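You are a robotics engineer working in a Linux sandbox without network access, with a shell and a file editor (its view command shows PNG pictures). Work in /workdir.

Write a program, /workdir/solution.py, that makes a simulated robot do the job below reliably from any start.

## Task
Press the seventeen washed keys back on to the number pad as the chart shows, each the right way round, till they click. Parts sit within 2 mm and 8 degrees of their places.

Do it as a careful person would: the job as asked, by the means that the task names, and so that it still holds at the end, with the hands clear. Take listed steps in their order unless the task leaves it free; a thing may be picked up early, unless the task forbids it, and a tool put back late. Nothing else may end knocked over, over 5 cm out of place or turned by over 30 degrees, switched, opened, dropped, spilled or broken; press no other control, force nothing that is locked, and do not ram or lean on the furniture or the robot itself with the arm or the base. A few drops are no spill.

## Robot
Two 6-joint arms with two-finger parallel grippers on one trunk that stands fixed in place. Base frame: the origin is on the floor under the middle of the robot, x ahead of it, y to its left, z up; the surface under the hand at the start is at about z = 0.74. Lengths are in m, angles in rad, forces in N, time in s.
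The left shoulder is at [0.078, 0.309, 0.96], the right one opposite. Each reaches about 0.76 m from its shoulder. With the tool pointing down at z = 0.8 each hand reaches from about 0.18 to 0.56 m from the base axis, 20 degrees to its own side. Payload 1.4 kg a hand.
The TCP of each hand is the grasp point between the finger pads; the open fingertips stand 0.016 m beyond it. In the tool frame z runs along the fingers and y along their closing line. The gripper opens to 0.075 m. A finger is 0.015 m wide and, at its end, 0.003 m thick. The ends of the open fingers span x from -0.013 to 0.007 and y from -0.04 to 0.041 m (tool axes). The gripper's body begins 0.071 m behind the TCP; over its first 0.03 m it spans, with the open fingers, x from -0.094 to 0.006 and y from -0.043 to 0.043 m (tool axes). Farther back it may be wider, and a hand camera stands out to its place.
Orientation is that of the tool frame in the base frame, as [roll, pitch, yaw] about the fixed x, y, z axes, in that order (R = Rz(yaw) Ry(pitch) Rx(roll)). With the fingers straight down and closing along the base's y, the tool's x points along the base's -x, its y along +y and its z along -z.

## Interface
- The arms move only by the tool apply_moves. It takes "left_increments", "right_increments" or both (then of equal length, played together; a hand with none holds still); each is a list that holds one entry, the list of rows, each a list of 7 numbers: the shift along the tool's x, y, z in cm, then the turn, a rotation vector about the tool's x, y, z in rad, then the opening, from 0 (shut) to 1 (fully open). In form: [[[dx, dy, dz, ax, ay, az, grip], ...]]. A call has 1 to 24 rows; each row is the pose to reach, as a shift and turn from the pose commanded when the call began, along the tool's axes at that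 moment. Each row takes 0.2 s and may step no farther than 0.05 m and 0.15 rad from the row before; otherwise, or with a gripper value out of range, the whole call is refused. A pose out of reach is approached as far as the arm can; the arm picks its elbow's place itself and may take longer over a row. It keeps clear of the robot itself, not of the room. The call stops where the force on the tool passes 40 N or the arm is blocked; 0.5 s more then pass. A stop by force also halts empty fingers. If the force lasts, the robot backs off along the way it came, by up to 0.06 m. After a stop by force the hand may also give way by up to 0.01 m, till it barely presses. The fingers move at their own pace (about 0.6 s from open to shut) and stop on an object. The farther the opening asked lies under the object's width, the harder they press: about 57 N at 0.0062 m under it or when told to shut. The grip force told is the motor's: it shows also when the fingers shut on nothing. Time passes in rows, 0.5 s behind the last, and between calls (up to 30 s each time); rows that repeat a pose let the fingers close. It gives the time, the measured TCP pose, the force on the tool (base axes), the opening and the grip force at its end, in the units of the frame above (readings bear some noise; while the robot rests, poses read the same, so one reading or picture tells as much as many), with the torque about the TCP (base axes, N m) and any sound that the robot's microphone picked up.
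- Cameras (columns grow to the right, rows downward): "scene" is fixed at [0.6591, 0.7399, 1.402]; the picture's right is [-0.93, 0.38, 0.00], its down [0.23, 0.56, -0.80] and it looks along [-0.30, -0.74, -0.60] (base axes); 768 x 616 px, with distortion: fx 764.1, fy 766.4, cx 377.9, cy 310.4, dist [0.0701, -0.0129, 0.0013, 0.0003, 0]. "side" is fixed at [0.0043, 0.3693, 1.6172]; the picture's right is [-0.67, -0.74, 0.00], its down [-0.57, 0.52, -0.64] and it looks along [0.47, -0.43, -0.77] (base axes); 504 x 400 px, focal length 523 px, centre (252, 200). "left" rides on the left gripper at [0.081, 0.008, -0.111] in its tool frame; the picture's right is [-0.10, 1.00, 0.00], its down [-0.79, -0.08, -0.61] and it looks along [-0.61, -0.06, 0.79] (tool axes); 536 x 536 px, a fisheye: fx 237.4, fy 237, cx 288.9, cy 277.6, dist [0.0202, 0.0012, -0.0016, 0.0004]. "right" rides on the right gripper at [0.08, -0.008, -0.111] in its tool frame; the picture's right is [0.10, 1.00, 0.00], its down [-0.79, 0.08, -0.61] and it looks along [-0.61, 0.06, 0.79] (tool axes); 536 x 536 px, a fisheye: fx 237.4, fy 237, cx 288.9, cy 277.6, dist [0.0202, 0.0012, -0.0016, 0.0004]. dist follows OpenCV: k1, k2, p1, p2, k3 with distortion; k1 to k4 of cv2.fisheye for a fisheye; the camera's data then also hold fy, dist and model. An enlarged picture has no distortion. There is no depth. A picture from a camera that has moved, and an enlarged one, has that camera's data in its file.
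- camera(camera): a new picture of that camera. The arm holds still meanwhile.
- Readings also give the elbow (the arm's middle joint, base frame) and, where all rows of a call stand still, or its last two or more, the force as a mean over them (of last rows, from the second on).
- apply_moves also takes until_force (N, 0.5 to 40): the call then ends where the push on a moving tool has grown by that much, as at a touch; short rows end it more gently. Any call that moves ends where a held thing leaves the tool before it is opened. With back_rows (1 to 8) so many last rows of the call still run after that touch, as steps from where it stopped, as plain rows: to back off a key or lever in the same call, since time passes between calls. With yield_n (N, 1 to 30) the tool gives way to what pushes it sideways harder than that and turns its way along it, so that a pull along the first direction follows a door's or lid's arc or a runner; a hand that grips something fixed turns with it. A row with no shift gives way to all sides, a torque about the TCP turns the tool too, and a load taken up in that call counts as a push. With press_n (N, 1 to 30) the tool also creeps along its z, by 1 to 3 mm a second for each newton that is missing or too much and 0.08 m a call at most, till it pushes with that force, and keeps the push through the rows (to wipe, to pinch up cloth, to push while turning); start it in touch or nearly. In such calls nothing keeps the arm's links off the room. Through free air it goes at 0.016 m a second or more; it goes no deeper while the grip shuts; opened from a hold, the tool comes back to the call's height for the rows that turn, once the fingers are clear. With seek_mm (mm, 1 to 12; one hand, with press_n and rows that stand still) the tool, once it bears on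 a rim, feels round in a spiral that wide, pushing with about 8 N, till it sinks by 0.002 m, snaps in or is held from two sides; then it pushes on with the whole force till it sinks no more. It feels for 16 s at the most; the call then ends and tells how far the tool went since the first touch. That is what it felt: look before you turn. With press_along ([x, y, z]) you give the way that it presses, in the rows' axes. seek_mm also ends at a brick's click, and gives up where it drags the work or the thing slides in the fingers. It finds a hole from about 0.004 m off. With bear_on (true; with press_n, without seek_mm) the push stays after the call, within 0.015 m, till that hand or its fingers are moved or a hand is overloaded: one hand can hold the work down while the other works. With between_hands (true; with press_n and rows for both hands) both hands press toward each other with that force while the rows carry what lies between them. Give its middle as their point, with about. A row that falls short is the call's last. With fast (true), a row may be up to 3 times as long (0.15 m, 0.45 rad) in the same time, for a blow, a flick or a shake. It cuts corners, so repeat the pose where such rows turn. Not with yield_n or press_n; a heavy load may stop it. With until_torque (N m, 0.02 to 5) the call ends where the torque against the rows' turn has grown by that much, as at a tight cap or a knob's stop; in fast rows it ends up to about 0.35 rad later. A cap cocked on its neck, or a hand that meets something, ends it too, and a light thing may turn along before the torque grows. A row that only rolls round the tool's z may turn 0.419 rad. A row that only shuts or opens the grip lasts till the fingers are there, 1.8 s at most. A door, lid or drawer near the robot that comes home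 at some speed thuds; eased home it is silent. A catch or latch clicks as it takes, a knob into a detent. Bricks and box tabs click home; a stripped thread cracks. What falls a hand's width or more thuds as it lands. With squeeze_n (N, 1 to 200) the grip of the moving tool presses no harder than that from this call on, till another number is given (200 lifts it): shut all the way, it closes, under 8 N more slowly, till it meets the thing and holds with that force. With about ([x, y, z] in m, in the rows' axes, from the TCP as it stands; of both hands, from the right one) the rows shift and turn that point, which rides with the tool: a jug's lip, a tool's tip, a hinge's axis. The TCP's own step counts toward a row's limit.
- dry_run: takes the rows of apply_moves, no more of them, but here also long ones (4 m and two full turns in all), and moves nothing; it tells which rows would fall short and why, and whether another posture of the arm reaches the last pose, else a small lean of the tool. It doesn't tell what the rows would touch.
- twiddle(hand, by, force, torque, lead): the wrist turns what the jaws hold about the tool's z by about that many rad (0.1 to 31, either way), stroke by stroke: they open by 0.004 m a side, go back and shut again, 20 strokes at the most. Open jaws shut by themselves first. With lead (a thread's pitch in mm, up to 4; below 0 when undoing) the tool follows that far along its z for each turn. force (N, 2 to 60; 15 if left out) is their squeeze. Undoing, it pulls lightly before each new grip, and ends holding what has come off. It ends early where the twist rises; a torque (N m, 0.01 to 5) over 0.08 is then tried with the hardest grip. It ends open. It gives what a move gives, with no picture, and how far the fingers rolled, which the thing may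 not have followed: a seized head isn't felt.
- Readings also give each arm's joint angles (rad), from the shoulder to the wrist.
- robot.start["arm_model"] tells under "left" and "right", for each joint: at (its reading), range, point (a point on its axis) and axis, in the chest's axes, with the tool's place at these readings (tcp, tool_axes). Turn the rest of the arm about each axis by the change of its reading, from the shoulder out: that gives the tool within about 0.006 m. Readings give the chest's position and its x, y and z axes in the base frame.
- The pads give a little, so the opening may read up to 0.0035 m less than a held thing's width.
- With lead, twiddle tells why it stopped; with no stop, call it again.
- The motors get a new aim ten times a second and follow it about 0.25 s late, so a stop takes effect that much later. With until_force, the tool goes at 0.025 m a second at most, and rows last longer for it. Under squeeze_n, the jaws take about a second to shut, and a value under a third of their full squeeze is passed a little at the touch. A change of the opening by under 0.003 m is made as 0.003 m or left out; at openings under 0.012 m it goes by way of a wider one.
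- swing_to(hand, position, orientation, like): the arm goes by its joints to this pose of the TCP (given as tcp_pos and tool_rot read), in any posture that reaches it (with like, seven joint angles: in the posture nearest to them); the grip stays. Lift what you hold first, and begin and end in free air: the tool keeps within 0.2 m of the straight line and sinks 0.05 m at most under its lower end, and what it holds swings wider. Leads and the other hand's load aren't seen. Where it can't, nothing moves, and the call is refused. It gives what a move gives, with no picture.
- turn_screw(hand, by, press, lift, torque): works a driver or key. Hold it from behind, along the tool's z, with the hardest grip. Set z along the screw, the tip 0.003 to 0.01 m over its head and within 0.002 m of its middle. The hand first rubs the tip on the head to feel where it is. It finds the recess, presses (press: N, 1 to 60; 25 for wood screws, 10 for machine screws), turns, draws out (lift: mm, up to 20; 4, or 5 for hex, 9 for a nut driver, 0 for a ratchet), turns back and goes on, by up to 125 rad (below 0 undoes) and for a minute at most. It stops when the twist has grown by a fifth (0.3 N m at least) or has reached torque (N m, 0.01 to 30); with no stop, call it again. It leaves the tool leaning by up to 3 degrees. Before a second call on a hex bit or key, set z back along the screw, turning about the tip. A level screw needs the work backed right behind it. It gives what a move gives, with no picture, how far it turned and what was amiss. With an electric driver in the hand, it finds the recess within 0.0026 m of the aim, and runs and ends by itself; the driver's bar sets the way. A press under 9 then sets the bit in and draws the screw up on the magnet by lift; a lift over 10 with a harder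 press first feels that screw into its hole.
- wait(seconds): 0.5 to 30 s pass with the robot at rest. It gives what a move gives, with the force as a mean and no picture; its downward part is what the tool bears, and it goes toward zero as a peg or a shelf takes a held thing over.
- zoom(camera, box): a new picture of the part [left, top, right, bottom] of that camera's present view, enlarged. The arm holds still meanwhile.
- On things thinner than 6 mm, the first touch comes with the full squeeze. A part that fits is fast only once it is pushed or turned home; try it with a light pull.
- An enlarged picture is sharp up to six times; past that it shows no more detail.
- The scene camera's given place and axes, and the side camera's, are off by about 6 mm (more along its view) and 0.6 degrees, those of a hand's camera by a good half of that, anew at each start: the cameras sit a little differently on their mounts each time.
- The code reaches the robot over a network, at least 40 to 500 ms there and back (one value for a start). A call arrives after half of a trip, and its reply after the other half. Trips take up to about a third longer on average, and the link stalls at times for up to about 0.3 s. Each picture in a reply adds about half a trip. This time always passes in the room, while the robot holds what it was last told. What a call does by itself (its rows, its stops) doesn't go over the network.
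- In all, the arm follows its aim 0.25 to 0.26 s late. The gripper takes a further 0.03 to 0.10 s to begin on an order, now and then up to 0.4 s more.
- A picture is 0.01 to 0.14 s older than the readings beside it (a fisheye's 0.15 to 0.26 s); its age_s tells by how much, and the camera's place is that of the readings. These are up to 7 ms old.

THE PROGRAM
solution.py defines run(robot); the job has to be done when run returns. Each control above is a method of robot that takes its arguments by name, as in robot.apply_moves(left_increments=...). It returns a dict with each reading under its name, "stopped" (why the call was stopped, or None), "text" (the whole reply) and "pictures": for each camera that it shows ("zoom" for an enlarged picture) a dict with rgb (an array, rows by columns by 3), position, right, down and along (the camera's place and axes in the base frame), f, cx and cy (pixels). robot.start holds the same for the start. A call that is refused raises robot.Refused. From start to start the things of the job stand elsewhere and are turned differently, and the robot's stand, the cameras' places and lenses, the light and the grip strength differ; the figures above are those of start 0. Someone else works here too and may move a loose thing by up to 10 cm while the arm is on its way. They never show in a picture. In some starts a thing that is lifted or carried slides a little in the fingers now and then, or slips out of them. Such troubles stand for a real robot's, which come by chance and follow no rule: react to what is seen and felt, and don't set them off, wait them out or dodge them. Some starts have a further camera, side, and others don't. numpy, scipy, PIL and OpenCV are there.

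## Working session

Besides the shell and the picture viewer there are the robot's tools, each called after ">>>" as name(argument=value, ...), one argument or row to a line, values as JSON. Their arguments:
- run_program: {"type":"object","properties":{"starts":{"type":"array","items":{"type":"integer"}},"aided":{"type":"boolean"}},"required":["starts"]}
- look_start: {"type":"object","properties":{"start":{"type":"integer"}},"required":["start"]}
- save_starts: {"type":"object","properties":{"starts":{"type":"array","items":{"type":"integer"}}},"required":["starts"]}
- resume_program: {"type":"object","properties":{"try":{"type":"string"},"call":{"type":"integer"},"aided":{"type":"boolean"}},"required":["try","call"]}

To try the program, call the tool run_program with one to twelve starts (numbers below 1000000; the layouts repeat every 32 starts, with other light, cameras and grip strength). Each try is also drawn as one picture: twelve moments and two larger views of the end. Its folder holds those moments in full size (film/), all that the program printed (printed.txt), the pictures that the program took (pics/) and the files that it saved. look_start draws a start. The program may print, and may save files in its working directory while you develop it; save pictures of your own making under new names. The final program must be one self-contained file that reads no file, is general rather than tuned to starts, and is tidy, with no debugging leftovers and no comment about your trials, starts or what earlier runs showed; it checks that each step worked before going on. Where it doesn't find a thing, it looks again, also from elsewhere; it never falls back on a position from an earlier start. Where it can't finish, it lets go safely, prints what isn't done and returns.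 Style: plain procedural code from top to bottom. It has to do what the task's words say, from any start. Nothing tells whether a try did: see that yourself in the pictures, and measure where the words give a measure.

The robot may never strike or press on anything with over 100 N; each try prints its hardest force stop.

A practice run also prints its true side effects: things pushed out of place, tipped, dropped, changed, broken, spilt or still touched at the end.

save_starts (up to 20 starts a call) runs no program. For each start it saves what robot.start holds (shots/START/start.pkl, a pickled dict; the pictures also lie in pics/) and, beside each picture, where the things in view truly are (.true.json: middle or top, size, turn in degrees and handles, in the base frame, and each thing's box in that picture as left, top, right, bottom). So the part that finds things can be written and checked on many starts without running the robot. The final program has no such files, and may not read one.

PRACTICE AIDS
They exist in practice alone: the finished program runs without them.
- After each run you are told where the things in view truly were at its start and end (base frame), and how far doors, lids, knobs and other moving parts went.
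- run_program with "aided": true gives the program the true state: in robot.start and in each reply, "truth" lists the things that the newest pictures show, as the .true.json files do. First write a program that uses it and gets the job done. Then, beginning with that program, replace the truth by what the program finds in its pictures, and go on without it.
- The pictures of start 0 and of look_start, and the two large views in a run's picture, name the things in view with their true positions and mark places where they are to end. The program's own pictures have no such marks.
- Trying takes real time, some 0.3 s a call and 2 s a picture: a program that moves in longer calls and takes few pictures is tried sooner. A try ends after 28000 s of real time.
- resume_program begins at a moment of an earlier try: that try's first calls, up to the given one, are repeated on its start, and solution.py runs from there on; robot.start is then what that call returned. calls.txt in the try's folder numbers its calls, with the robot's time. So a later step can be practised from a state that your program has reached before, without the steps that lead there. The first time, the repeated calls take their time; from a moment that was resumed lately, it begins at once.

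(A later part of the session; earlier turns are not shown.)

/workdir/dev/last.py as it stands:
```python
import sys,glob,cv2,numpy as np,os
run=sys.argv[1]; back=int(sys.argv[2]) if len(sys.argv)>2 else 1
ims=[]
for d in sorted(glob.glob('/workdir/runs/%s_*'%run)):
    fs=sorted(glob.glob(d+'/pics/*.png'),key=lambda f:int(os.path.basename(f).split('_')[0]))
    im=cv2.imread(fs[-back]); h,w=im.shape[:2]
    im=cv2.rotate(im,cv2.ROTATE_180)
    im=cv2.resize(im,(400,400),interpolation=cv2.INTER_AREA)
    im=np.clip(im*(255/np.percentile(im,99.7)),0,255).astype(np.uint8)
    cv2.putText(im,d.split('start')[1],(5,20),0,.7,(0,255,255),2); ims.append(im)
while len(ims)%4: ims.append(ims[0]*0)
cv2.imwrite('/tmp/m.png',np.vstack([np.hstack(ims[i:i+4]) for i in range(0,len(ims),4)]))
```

>>> run_program(
  starts=[200,201,202,203,204,205,206,207,208,209,210,211],
)

```text
start 200: the program ran to its end; ended at 1519 s after 847 calls; force stops 0; side effects: none; picture: runs/035_start200/film.png
truly, at the start (base frame, m): blue key middle [0.428, -0.249, 0.747], turned -114.0 degrees; grey key middle [0.498, 0.221, 0.747], turned -103.0 degrees; grey key middle [0.456, 0.184, 0.747], turned -104.0 degrees; grey key middle [0.612, 0.232, 0.747], turned -97.0 degrees; white key middle [0.323, -0.059, 0.747], turned -105.0 degrees; white key middle [0.523, 0.18, 0.747], turned -87.0 degrees; white key middle [0.525, -0.33, 0.747], turned -104.0 degrees; grey key middle [0.507, 0.284, 0.747], turned -89.0 degrees; white key middle [0.437, -0.209, 0.747], turned -126.0 degrees; white key middle [0.452, 0.245, 0.747], turned -90.0 degrees; white key middle [0.552, 0.082, 0.747], turned -65.0 degrees; white key middle [0.444, -0.341, 0.747], turned -49.0 degrees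; white key middle [0.594, -0.203, 0.747], turned 6.0 degrees; white key middle [0.431, -0.139, 0.747], turned -100.0 degrees; orange key middle [0.55, -0.387, 0.747], turned -86.0 degrees; white key middle [0.384, -0.159, 0.747], turned 9.0 degrees
truly, at the end (base frame, m): blue key middle [0.532, -0.001, 0.772], turned -90.0 degrees; grey key middle [0.532, -0.02, 0.772], turned -90.0 degrees; grey key middle [0.532, -0.039, 0.772], turned -90.0 degrees; grey key middle [0.532, -0.058, 0.772], turned -90.0 degrees; white key middle [0.513, -0.001, 0.772], turned -90.0 degrees; white key middle [0.512, -0.02, 0.772], turned -89.0 degrees; white key middle [0.512, -0.039, 0.772], turned -90.0 degrees; grey key middle [0.503, -0.058, 0.772], turned -90.0 degrees; white key middle [0.493, -0.001, 0.772], turned -90.0 degrees; white key middle [0.493, -0.02, 0.772], turned -90.0 degrees; white key middle [0.493, -0.039, 0.772], turned -90.0 degrees; white key middle [0.474, -0.001, 0.772], turned -90.0 degrees; white key middle [0.474, -0.02, 0.772], turned -90.0 degrees; white key middle [0.474, -0.039, 0.772], turned -90.0 degrees; orange key middle [0.465, -0.058, 0.772], turned -90.0 degrees; white key middle [0.455, -0.011, 0.772], turned -90.0 degrees
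All seventeen keys are home.

start 201: the program ran to its end; ended at 1653 s after 871 calls; force stops 0; side effects: none; picture: runs/035_start201/film.png
truly, at the start (base frame, m): blue key middle [0.324, -0.216, 0.747], turned -66.0 degrees; grey key middle [0.383, 0.099, 0.747], turned -40.0 degrees; grey key middle [0.546, 0.03, 0.747], turned -53.0 degrees; grey key middle [0.528, 0.147, 0.747], turned -36.0 degrees; white key middle [0.397, -0.161, 0.747], turned -52.0 degrees; white key middle [0.454, 0.031, 0.747], turned -84.0 degrees; white key middle [0.693, -0.26, 0.747], turned -39.0 degrees; grey key middle [0.494, 0.234, 0.747], turned -81.0 degrees; white key middle [0.433, -0.208, 0.747], turned -111.0 degrees; white key middle [0.358, 0.194, 0.747], turned -105.0 degrees; white key middle [0.37, 0.022, 0.747], turned -30.0 degrees; white key middle [0.514, -0.298, 0.747], turned -75.0 degrees; white key middle [0.615, -0.25, 0.747], turned -37.0 degrees; white key middle [0.558, -0.178, 0.747], turned -38.0 degrees; orange key middle [0.629, -0.373, 0.747], turned -53.0 degrees; white key middle [0.382, -0.239, 0.747], turned 21.0 degrees
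truly, at the end (base frame, m): blue key middle [0.532, -0.051, 0.772], turned -90.0 degrees; grey key middle [0.532, -0.07, 0.772], turned -89.0 degrees; grey key middle [0.532, -0.089, 0.772], turned -89.0 degrees; grey key middle [0.532, -0.108, 0.772], turned -90.0 degrees; white key middle [0.512, -0.051, 0.772], turned -90.0 degrees; white key middle [0.512, -0.07, 0.772], turned -90.0 degrees; white key middle [0.512, -0.089, 0.772], turned -90.0 degrees; grey key middle [0.503, -0.108, 0.772], turned -90.0 degrees; white key middle [0.493, -0.051, 0.772], turned -90.0 degrees; white key middle [0.493, -0.07, 0.772], turned -90.0 degrees; white key middle [0.493, -0.089, 0.772], turned -90.0 degrees; white key middle [0.474, -0.051, 0.772], turned -90.0 degrees; white key middle [0.474, -0.07, 0.772], turned -90.0 degrees; white key middle [0.474, -0.089, 0.772], turned -90.0 degrees; orange key middle [0.465, -0.108, 0.772], turned -90.0 degrees; white key middle [0.455, -0.061, 0.772], turned -90.0 degrees
A move was cut short: stopped in row 12 (right hand): the held thing left the tool; the commanded pose is now the measured one
Looking for the 1 key again.
Looking for the 1 key again.
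All seventeen keys are home.

start 202: the program ran to its end; ended at 1757 s after 893 calls; force stops 0; side effects: none; picture: runs/035_start202/film.png
truly, at the start (base frame, m): blue key middle [0.338, -0.273, 0.747], turned -115.0 degrees; grey key middle [0.378, 0.118, 0.747], turned -92.0 degrees; grey key middle [0.501, -0.007, 0.747], turned -89.0 degrees; grey key middle [0.61, -0.015, 0.747], turned -36.0 degrees; white key middle [0.452, -0.317, 0.747], turned -86.0 degrees; white key middle [0.593, 0.055, 0.747], turned -127.0 degrees; white key middle [0.5, -0.33, 0.747], turned -103.0 degrees; grey key middle [0.489, 0.152, 0.747], turned -67.0 degrees; white key middle [0.58, -0.333, 0.747], turned 58.0 degrees; white key middle [0.333, 0.078, 0.747], turned -112.0 degrees; white key middle [0.557, -0.035, 0.747], turned -44.0 degrees; white key middle [0.359, -0.345, 0.747], turned -64.0 degrees; white key middle [0.434, -0.217, 0.747], turned -93.0 degrees; white key middle [0.554, -0.211, 0.747], turned -58.0 degrees; orange key middle [0.51, -0.421, 0.747], turned -63.0 degrees; white key middle [0.625, -0.239, 0.747], turned -31.0 degrees
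truly, at the end (base frame, m): blue key middle [0.533, -0.101, 0.772], turned -90.0 degrees; grey key middle [0.533, -0.12, 0.772], turned -90.0 degrees; grey key middle [0.533, -0.139, 0.772], turned -89.0 degrees; grey key middle [0.533, -0.158, 0.772], turned -89.0 degrees; white key middle [0.514, -0.101, 0.772], turned -90.0 degrees; white key middle [0.514, -0.12, 0.772], turned -90.0 degrees; white key middle [0.514, -0.139, 0.772], turned -90.0 degrees; grey key middle [0.504, -0.158, 0.772], turned -90.0 degrees; white key middle [0.494, -0.101, 0.772], turned -90.0 degrees; white key middle [0.494, -0.12, 0.772], turned -90.0 degrees; white key middle [0.494, -0.139, 0.772], turned -90.0 degrees; white key middle [0.475, -0.101, 0.772], turned -90.0 degrees; white key middle [0.475, -0.12, 0.772], turned -90.0 degrees; white key middle [0.475, -0.139, 0.772], turned -90.0 degrees; orange key middle [0.466, -0.158, 0.772], turned -90.0 degrees; white key middle [0.456, -0.111, 0.772], turned -90.0 degrees
All seventeen keys are home.

start 203: the program ran to its end; ended at 1587 s after 813 calls; force stops 0; side effects: none; picture: runs/035_start203/film.png
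truly, at the start (base frame, m): blue key middle [0.492, -0.286, 0.747], turned -68.0 degrees; grey key middle [0.381, 0.114, 0.747], turned -30.0 degrees; grey key middle [0.531, 0.083, 0.747], turned -48.0 degrees; grey key middle [0.491, 0.227, 0.747], turned -97.0 degrees; white key middle [0.512, -0.238, 0.747], turned -84.0 degrees; white key middle [0.594, 0.111, 0.747], turned -80.0 degrees; white key middle [0.64, -0.23, 0.747], turned -76.0 degrees; grey key middle [0.567, 0.267, 0.747], turned -56.0 degrees; white key middle [0.444, -0.153, 0.747], turned -48.0 degrees; white key middle [0.331, 0.267, 0.747], turned -76.0 degrees; white key middle [0.487, 0.085, 0.747], turned -60.0 degrees; white key middle [0.371, -0.238, 0.747], turned -73.0 degrees; white key middle [0.578, -0.196, 0.747], turned -68.0 degrees; white key middle [0.489, -0.179, 0.747], turned -80.0 degrees; orange key middle [0.576, -0.292, 0.747], turned -98.0 degrees; white key middle [0.388, -0.15, 0.747], turned 32.0 degrees
truly, at the end (base frame, m): blue key middle [0.532, -0.001, 0.772], turned -90.0 degrees; grey key middle [0.532, -0.02, 0.772], turned -89.0 degrees; grey key middle [0.532, -0.039, 0.772], turned -90.0 degrees; grey key middle [0.532, -0.058, 0.772], turned -90.0 degrees; white key middle [0.513, -0.001, 0.772], turned -90.0 degrees; white key middle [0.513, -0.02, 0.772], turned -89.0 degrees; white key middle [0.513, -0.039, 0.772], turned -90.0 degrees; grey key middle [0.503, -0.058, 0.772], turned -90.0 degrees; white key middle [0.494, -0.001, 0.772], turned -90.0 degrees; white key middle [0.494, -0.02, 0.772], turned -90.0 degrees; white key middle [0.494, -0.039, 0.772], turned -90.0 degrees; white key middle [0.474, -0.001, 0.772], turned -90.0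 degrees; white key middle [0.474, -0.02, 0.772], turned -90.0 degrees; white key middle [0.474, -0.039, 0.772], turned -90.0 degrees; orange key middle [0.465, -0.058, 0.772], turned -90.0 degrees; white key middle [0.455, -0.011, 0.772], turned -90.0 degrees
Looking for the 6 key again.
All seventeen keys are home.

start 204: the program ran to its end; ended at 1742 s after 978 calls; force stops 0; side effects: none; picture: runs/035_start204/film.png
truly, at the start (base frame, m): blue key middle [0.538, -0.203, 0.747], turned -74.0 degrees; grey key middle [0.55, 0.324, 0.747], turned -33.0 degrees; grey key middle [0.419, 0.318, 0.747], turned -84.0 degrees; grey key middle [0.681, 0.184, 0.747], turned -93.0 degrees; white key middle [0.43, -0.093, 0.747], turned -70.0 degrees; white key middle [0.499, 0.167, 0.747], turned -82.0 degrees; white key middle [0.646, -0.247, 0.747], turned -85.0 degrees; grey key middle [0.625, 0.387, 0.747], turned -52.0 degrees; white key middle [0.685, -0.083, 0.747], turned -86.0 degrees; white key middle [0.487, 0.354, 0.747], turned -127.0 degrees; white key middle [0.568, 0.21, 0.747], turned -57.0 degrees; white key middle [0.615, -0.161, 0.747], turned -97.0 degrees; white key middle [0.494, -0.091, 0.747], turned -31.0 degrees; white key middle [0.669, 0.037, 0.747], turned -71.0 degrees; orange key middle [0.554, -0.27, 0.747], turned -83.0 degrees; white key middle [0.487, -0.046, 0.747], turned -4.0 degrees
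truly, at the end (base frame, m): blue key middle [0.582, 0.098, 0.772], turned -90.0 degrees; grey key middle [0.582, 0.079, 0.772], turned -90.0 degrees; grey key middle [0.582, 0.06, 0.772], turned -90.0 degrees; grey key middle [0.582, 0.041, 0.772], turned -90.0 degrees; white key middle [0.563, 0.098, 0.772], turned -90.0 degrees; white key middle [0.563, 0.079, 0.772], turned -90.0 degrees; white key middle [0.563, 0.06, 0.772], turned -90.0 degrees; grey key middle [0.553, 0.041, 0.772], turned -90.0 degrees; white key middle [0.544, 0.098, 0.772], turned -90.0 degrees; white key middle [0.544, 0.079, 0.772], turned -90.0 degrees; white key middle [0.544, 0.06, 0.772], turned -90.0 degrees; white key middle [0.525, 0.098, 0.772], turned -91.0 degrees; white key middle [0.525, 0.079, 0.772], turned -90.0 degrees; white key middle [0.525, 0.06, 0.772], turned -90.0 degrees; orange key middle [0.515, 0.041, 0.772], turned -90.0 degrees; white key middle [0.506, 0.089, 0.772], turned -91.0 degrees
A move was cut short: stopped in row 9 (left hand): the arm was blocked; the commanded pose is now the measured one
All seventeen keys are home.

start 205: the program ran to its end; ended at 1568 s after 860 calls; force stops 0; side effects: none; picture: runs/035_start205/film.png
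truly, at the start (base frame, m): blue key middle [0.442, -0.299, 0.747], turned -72.0 degrees; grey key middle [0.483, 0.193, 0.747], turned -75.0 degrees; grey key middle [0.385, 0.105, 0.747], turned -91.0 degrees; grey key middle [0.54, 0.195, 0.747], turned -81.0 degrees; white key middle [0.38, -0.055, 0.747], turned -61.0 degrees; white key middle [0.55, 0.127, 0.747], turned -116.0 degrees; white key middle [0.641, -0.287, 0.747], turned -43.0 degrees; grey key middle [0.534, 0.31, 0.747], turned -114.0 degrees; white key middle [0.425, -0.247, 0.747], turned -95.0 degrees; white key middle [0.358, 0.287, 0.747], turned -135.0 degrees; white key middle [0.391, 0.021, 0.747], turned -54.0 degrees; white key middle [0.449, -0.379, 0.747], turned -55.0 degrees; white key middle [0.537, -0.216, 0.747], turned -67.0 degrees; white key middle [0.493, -0.17, 0.747], turned -92.0 degrees; orange key middle [0.39, -0.295, 0.747], turned -91.0 degrees; white key middle [0.489, -0.248, 0.747], turned -28.0 degrees
truly, at the end (base frame, m): blue key middle [0.532, -0.001, 0.772], turned -90.0 degrees; grey key middle [0.532, -0.02, 0.772], turned -90.0 degrees; grey key middle [0.532, -0.039, 0.772], turned -90.0 degrees; grey key middle [0.532, -0.058, 0.772], turned -90.0 degrees; white key middle [0.513, -0.001, 0.772], turned -90.0 degrees; white key middle [0.513, -0.02, 0.772], turned -90.0 degrees; white key middle [0.513, -0.039, 0.772], turned -90.0 degrees; grey key middle [0.503, -0.058, 0.772], turned -90.0 degrees; white key middle [0.494, -0.001, 0.772], turned -90.0 degrees; white key middle [0.494, -0.02, 0.772], turned -90.0 degrees; white key middle [0.494, -0.039, 0.772], turned -90.0 degrees; white key middle [0.474, -0.001, 0.772], turned -90.0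 degrees; white key middle [0.474, -0.02, 0.772], turned -90.0 degrees; white key middle [0.474, -0.039, 0.772], turned -90.0 degrees; orange key middle [0.465, -0.058, 0.772], turned -90.0 degrees; white key middle [0.455, -0.011, 0.772], turned -90.0 degrees
A move was cut short: stopped in row 9 (right hand): the held thing left the tool; the commanded pose is now the measured one
Looking for the Enter key again.
All seventeen keys are home.

start 206: the program ran to its end; ended at 1580 s after 828 calls; force stops 0; side effects: none; picture: runs/035_start206/film.png
truly, at the start (base frame, m): blue key middle [0.462, -0.279, 0.747], turned -121.0 degrees; grey key middle [0.395, 0.112, 0.747], turned -84.0 degrees; grey key middle [0.464, 0.209, 0.747], turned -94.0 degrees; grey key middle [0.533, 0.215, 0.747], turned -56.0 degrees; white key middle [0.348, -0.078, 0.747], turned -85.0 degrees; white key middle [0.571, 0.156, 0.747], turned -94.0 degrees; white key middle [0.518, -0.27, 0.747], turned -57.0 degrees; grey key middle [0.583, 0.296, 0.747], turned -120.0 degrees; white key middle [0.625, -0.267, 0.747], turned -144.0 degrees; white key middle [0.385, 0.151, 0.747], turned -115.0 degrees; white key middle [0.565, 0.073, 0.747], turned -89.0 degrees; white key middle [0.549, -0.232, 0.747], turned -85.0 degrees; white key middle [0.577, -0.169, 0.747], turned -41.0 degrees; white key middle [0.504, -0.218, 0.747], turned -47.0 degrees; orange key middle [0.387, -0.242, 0.747], turned -62.0 degrees; white key middle [0.38, -0.176, 0.747], turned -21.0 degrees
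truly, at the end (base frame, m): blue key middle [0.532, -0.001, 0.772], turned -90.0 degrees; grey key middle [0.532, -0.02, 0.772], turned -89.0 degrees; grey key middle [0.532, -0.039, 0.772], turned -90.0 degrees; grey key middle [0.532, -0.058, 0.772], turned -90.0 degrees; white key middle [0.513, -0.001, 0.772], turned -90.0 degrees; white key middle [0.513, -0.02, 0.772], turned -90.0 degrees; white key middle [0.512, -0.039, 0.772], turned -90.0 degrees; grey key middle [0.503, -0.058, 0.772], turned -90.0 degrees; white key middle [0.493, -0.001, 0.772], turned -90.0 degrees; white key middle [0.493, -0.02, 0.772], turned -90.0 degrees; white key middle [0.493, -0.039, 0.772], turned -90.0 degrees; white key middle [0.474, -0.001, 0.772], turned -90.0 degrees; white key middle [0.474, -0.02, 0.772], turned -90.0 degrees; white key middle [0.474, -0.039, 0.772], turned -90.0 degrees; orange key middle [0.465, -0.058, 0.772], turned -90.0 degrees; white key middle [0.455, -0.011, 0.772], turned -90.0 degrees
All seventeen keys are home.

start 207: the program ran to its end; ended at 1468 s after 776 calls; force stops 0; side effects: none; picture: runs/035_start207/film.png
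truly, at the start (base frame, m): blue key middle [0.494, -0.232, 0.747], turned -122.0 degrees; grey key middle [0.5, 0.197, 0.747], turned -78.0 degrees; grey key middle [0.364, 0.082, 0.747], turned -103.0 degrees; grey key middle [0.575, 0.174, 0.747], turned -51.0 degrees; white key middle [0.33, -0.108, 0.747], turned -54.0 degrees; white key middle [0.611, 0.069, 0.747], turned -138.0 degrees; white key middle [0.602, -0.279, 0.747], turned -95.0 degrees; grey key middle [0.582, 0.293, 0.747], turned -50.0 degrees; white key middle [0.433, -0.247, 0.747], turned -146.0 degrees; white key middle [0.399, 0.274, 0.747], turned -83.0 degrees; white key middle [0.422, 0.061, 0.747], turned -78.0 degrees; white key middle [0.534, -0.376, 0.747], turned -105.0 degrees; white key middle [0.453, -0.207, 0.747], turned -71.0 degrees; white key middle [0.416, -0.155, 0.747], turned -55.0 degrees; orange key middle [0.499, -0.32, 0.747], turned -78.0 degrees; white key middle [0.495, -0.272, 0.747], turned -8.0 degrees
truly, at the end (base frame, m): blue key middle [0.532, -0.002, 0.772], turned -90.0 degrees; grey key middle [0.532, -0.021, 0.772], turned -90.0 degrees; grey key middle [0.532, -0.04, 0.772], turned -90.0 degrees; grey key middle [0.532, -0.059, 0.772], turned -90.0 degrees; white key middle [0.513, -0.002, 0.772], turned -90.0 degrees; white key middle [0.513, -0.021, 0.772], turned -90.0 degrees; white key middle [0.513, -0.04, 0.772], turned -90.0 degrees; grey key middle [0.503, -0.059, 0.772], turned -90.0 degrees; white key middle [0.494, -0.001, 0.772], turned -91.0 degrees; white key middle [0.494, -0.02, 0.772], turned -90.0 degrees; white key middle [0.494, -0.04, 0.772], turned -91.0 degrees; white key middle [0.475, -0.001, 0.772], turned -91.0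 degrees; white key middle [0.475, -0.02, 0.772], turned -90.0 degrees; white key middle [0.475, -0.039, 0.772], turned -90.0 degrees; orange key middle [0.465, -0.058, 0.772], turned -91.0 degrees; white key middle [0.456, -0.011, 0.772], turned -90.0 degrees
All seventeen keys are home.

start 208: the program ran to its end; ended at 1519 s after 837 calls; force stops 0; side effects: none; picture: runs/035_start208/film.png
truly, at the start (base frame, m): blue key middle [0.368, -0.036, 0.747], turned -112.0 degrees; grey key middle [0.373, 0.261, 0.747], turned -66.0 degrees; grey key middle [0.445, 0.288, 0.747], turned -74.0 degrees; grey key middle [0.512, 0.275, 0.747], turned -44.0 degrees; white key middle [0.501, -0.128, 0.747], turned -61.0 degrees; white key middle [0.586, 0.153, 0.747], turned -99.0 degrees; white key middle [0.6, -0.142, 0.747], turned -56.0 degrees; grey key middle [0.615, 0.262, 0.747], turned -51.0 degrees; white key middle [0.557, -0.128, 0.747], turned -137.0 degrees; white key middle [0.381, 0.305, 0.747], turned -74.0 degrees; white key middle [0.39, 0.208, 0.747], turned -57.0 degrees; white key middle [0.435, -0.29, 0.747], turned -66.0 degrees; white key middle [0.608, 0.036, 0.747], turned -45.0 degrees; white key middle [0.416, -0.068, 0.747], turned -67.0 degrees; orange key middle [0.375, -0.144, 0.747], turned -108.0 degrees; white key middle [0.584, -0.202, 0.747], turned 6.0 degrees
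truly, at the end (base frame, m): blue key middle [0.532, 0.098, 0.772], turned -91.0 degrees; grey key middle [0.532, 0.079, 0.772], turned -90.0 degrees; grey key middle [0.532, 0.06, 0.772], turned -90.0 degrees; grey key middle [0.532, 0.041, 0.772], turned -90.0 degrees; white key middle [0.513, 0.098, 0.772], turned -90.0 degrees; white key middle [0.513, 0.079, 0.772], turned -90.0 degrees; white key middle [0.513, 0.06, 0.772], turned -90.0 degrees; grey key middle [0.503, 0.041, 0.772], turned -90.0 degrees; white key middle [0.494, 0.098, 0.772], turned -90.0 degrees; white key middle [0.494, 0.079, 0.772], turned -90.0 degrees; white key middle [0.494, 0.06, 0.772], turned -90.0 degrees; white key middle [0.475, 0.098, 0.772], turned -90.0 degrees; white key middle [0.475, 0.079, 0.772], turned -90.0 degrees; white key middle [0.474, 0.06, 0.772], turned -91.0 degrees; orange key middle [0.465, 0.041, 0.772], turned -89.0 degrees; white key middle [0.456, 0.089, 0.772], turned -90.0 degrees
A move was cut short: stopped in row 9 (left hand): the held thing left the tool; the commanded pose is now the measured one
All seventeen keys are home.

start 209: the program ran to its end; ended at 1784 s after 946 calls; force stops 0; side effects: none; picture: runs/035_start209/film.png
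truly, at the start (base frame, m): blue key middle [0.363, -0.085, 0.747], turned -88.0 degrees; grey key middle [0.502, 0.283, 0.747], turned -96.0 degrees; grey key middle [0.344, 0.185, 0.747], turned -41.0 degrees; grey key middle [0.601, 0.262, 0.747], turned -33.0 degrees; white key middle [0.468, -0.199, 0.747], turned -75.0 degrees; white key middle [0.626, 0.131, 0.747], turned -83.0 degrees; white key middle [0.514, -0.229, 0.747], turned -84.0 degrees; grey key middle [0.385, 0.315, 0.747], turned -115.0 degrees; white key middle [0.581, -0.237, 0.747], turned -89.0 degrees; white key middle [0.548, 0.219, 0.747], turned -78.0 degrees; white key middle [0.53, 0.119, 0.747], turned -74.0 degrees; white key middle [0.485, -0.336, 0.747], turned -113.0 degrees; white key middle [0.607, -0.048, 0.747], turned -70.0 degrees; white key middle [0.419, -0.157, 0.747], turned -80.0 degrees; orange key middle [0.593, -0.166, 0.747], turned -115.0 degrees; white key middle [0.425, -0.081, 0.747], turned 28.0 degrees
truly, at the end (base frame, m): blue key middle [0.532, 0.049, 0.772], turned -90.0 degrees; grey key middle [0.532, 0.03, 0.772], turned -90.0 degrees; grey key middle [0.532, 0.011, 0.772], turned -90.0 degrees; grey key middle [0.532, -0.008, 0.772], turned -90.0 degrees; white key middle [0.512, 0.049, 0.772], turned -90.0 degrees; white key middle [0.512, 0.03, 0.772], turned -90.0 degrees; white key middle [0.512, 0.011, 0.772], turned -90.0 degrees; grey key middle [0.503, -0.008, 0.772], turned -90.0 degrees; white key middle [0.493, 0.049, 0.772], turned -90.0 degrees; white key middle [0.493, 0.03, 0.772], turned -90.0 degrees; white key middle [0.493, 0.011, 0.772], turned -90.0 degrees; white key middle [0.474, 0.049, 0.772], turned -90.0 degrees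; white key middle [0.474, 0.03, 0.772], turned -90.0 degrees; white key middle [0.474, 0.011, 0.772], turned -90.0 degrees; orange key middle [0.465, -0.008, 0.772], turned -90.0 degrees; white key middle [0.455, 0.039, 0.772], turned -90.0 degrees
All seventeen keys are home.

start 210: the program ran to its end; ended at 1742 s after 905 calls; force stops 0; side effects: none; picture: runs/035_start210/film.png
truly, at the start (base frame, m): blue key middle [0.407, -0.314, 0.747], turned -131.0 degrees; grey key middle [0.375, 0.097, 0.747], turned -84.0 degrees; grey key middle [0.547, 0.196, 0.747], turned -58.0 degrees; grey key middle [0.471, 0.166, 0.747], turned -79.0 degrees; white key middle [0.45, -0.283, 0.747], turned -83.0 degrees; white key middle [0.588, 0.113, 0.747], turned -140.0 degrees; white key middle [0.629, -0.355, 0.747], turned -104.0 degrees; grey key middle [0.388, 0.258, 0.747], turned -48.0 degrees; white key middle [0.628, -0.31, 0.747], turned -96.0 degrees; white key middle [0.524, 0.131, 0.747], turned -86.0 degrees; white key middle [0.608, 0.061, 0.747], turned -51.0 degrees; white key middle [0.362, -0.317, 0.747], turned -58.0 degrees; white key middle [0.624, -0.201, 0.747], turned -65.0 degrees; white key middle [0.424, -0.181, 0.747], turned -52.0 degrees; orange key middle [0.489, -0.377, 0.747], turned -88.0 degrees; white key middle [0.619, -0.258, 0.747], turned -1.0 degrees
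truly, at the end (base frame, m): blue key middle [0.532, -0.051, 0.772], turned -90.0 degrees; grey key middle [0.532, -0.07, 0.772], turned -90.0 degrees; grey key middle [0.532, -0.089, 0.772], turned -90.0 degrees; grey key middle [0.532, -0.109, 0.772], turned -90.0 degrees; white key middle [0.513, -0.051, 0.772], turned -90.0 degrees; white key middle [0.513, -0.07, 0.772], turned -90.0 degrees; white key middle [0.513, -0.089, 0.772], turned -90.0 degrees; grey key middle [0.503, -0.108, 0.772], turned -90.0 degrees; white key middle [0.494, -0.051, 0.772], turned -90.0 degrees; white key middle [0.494, -0.07, 0.772], turned -90.0 degrees; white key middle [0.494, -0.089, 0.772], turned -90.0 degrees; white key middle [0.475, -0.051, 0.772], turned -91.0 degrees; white key middle [0.475, -0.07, 0.772], turned -90.0 degrees; white key middle [0.475, -0.089, 0.772], turned -90.0 degrees; orange key middle [0.465, -0.108, 0.772], turned -90.0 degrees; white key middle [0.456, -0.061, 0.772], turned -90.0 degrees
All seventeen keys are home.

start 211: the program ran to its end; ended at 1609 s after 798 calls; force stops 0; side effects: none; picture: runs/035_start211/film.png
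truly, at the start (base frame, m): blue key middle [0.332, -0.21, 0.747], turned -129.0 degrees; grey key middle [0.504, 0.165, 0.747], turned -57.0 degrees; grey key middle [0.348, 0.116, 0.747], turned -48.0 degrees; grey key middle [0.509, 0.207, 0.747], turned -102.0 degrees; white key middle [0.395, -0.203, 0.747], turned -46.0 degrees; white key middle [0.597, 0.049, 0.747], turned -77.0 degrees; white key middle [0.476, -0.278, 0.747], turned -97.0 degrees; grey key middle [0.384, 0.177, 0.747], turned -80.0 degrees; white key middle [0.561, -0.279, 0.747], turned -136.0 degrees; white key middle [0.576, 0.199, 0.747], turned -126.0 degrees; white key middle [0.366, -0.047, 0.747], turned -102.0 degrees; white key middle [0.364, -0.353, 0.747], turned -45.0 degrees; white key middle [0.536, -0.188, 0.747], turned 8.0 degrees; white key middle [0.406, -0.257, 0.747], turned -38.0 degrees; orange key middle [0.497, -0.402, 0.747], turned -180.0 degrees; white key middle [0.508, -0.343, 0.747], turned -11.0 degrees
truly, at the end (base frame, m): blue key middle [0.532, -0.051, 0.772], turned -90.0 degrees; grey key middle [0.532, -0.07, 0.772], turned -91.0 degrees; grey key middle [0.532, -0.089, 0.772], turned -90.0 degrees; grey key middle [0.532, -0.108, 0.772], turned -90.0 degrees; white key middle [0.513, -0.051, 0.772], turned -90.0 degrees; white key middle [0.513, -0.07, 0.772], turned -90.0 degrees; white key middle [0.513, -0.089, 0.772], turned -90.0 degrees; grey key middle [0.504, -0.108, 0.772], turned -90.0 degrees; white key middle [0.494, -0.051, 0.772], turned -90.0 degrees; white key middle [0.494, -0.07, 0.772], turned -89.0 degrees; white key middle [0.494, -0.089, 0.772], turned -90.0 degrees; white key middle [0.475, -0.051, 0.772], turned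 -90.0 degrees; white key middle [0.475, -0.07, 0.772], turned -90.0 degrees; white key middle [0.475, -0.089, 0.772], turned -90.0 degrees; orange key middle [0.466, -0.109, 0.772], turned -90.0 degrees; white key middle [0.456, -0.061, 0.772], turned -90.0 degrees
Looking for the / key again.
A move was cut short: stopped in row 16 (right hand): the held thing left the tool; the commanded pose is now the measured one
Looking for the 2 key again.
All seventeen keys are home.
```

```bash
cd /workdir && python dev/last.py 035
```

```text
(no output)
```

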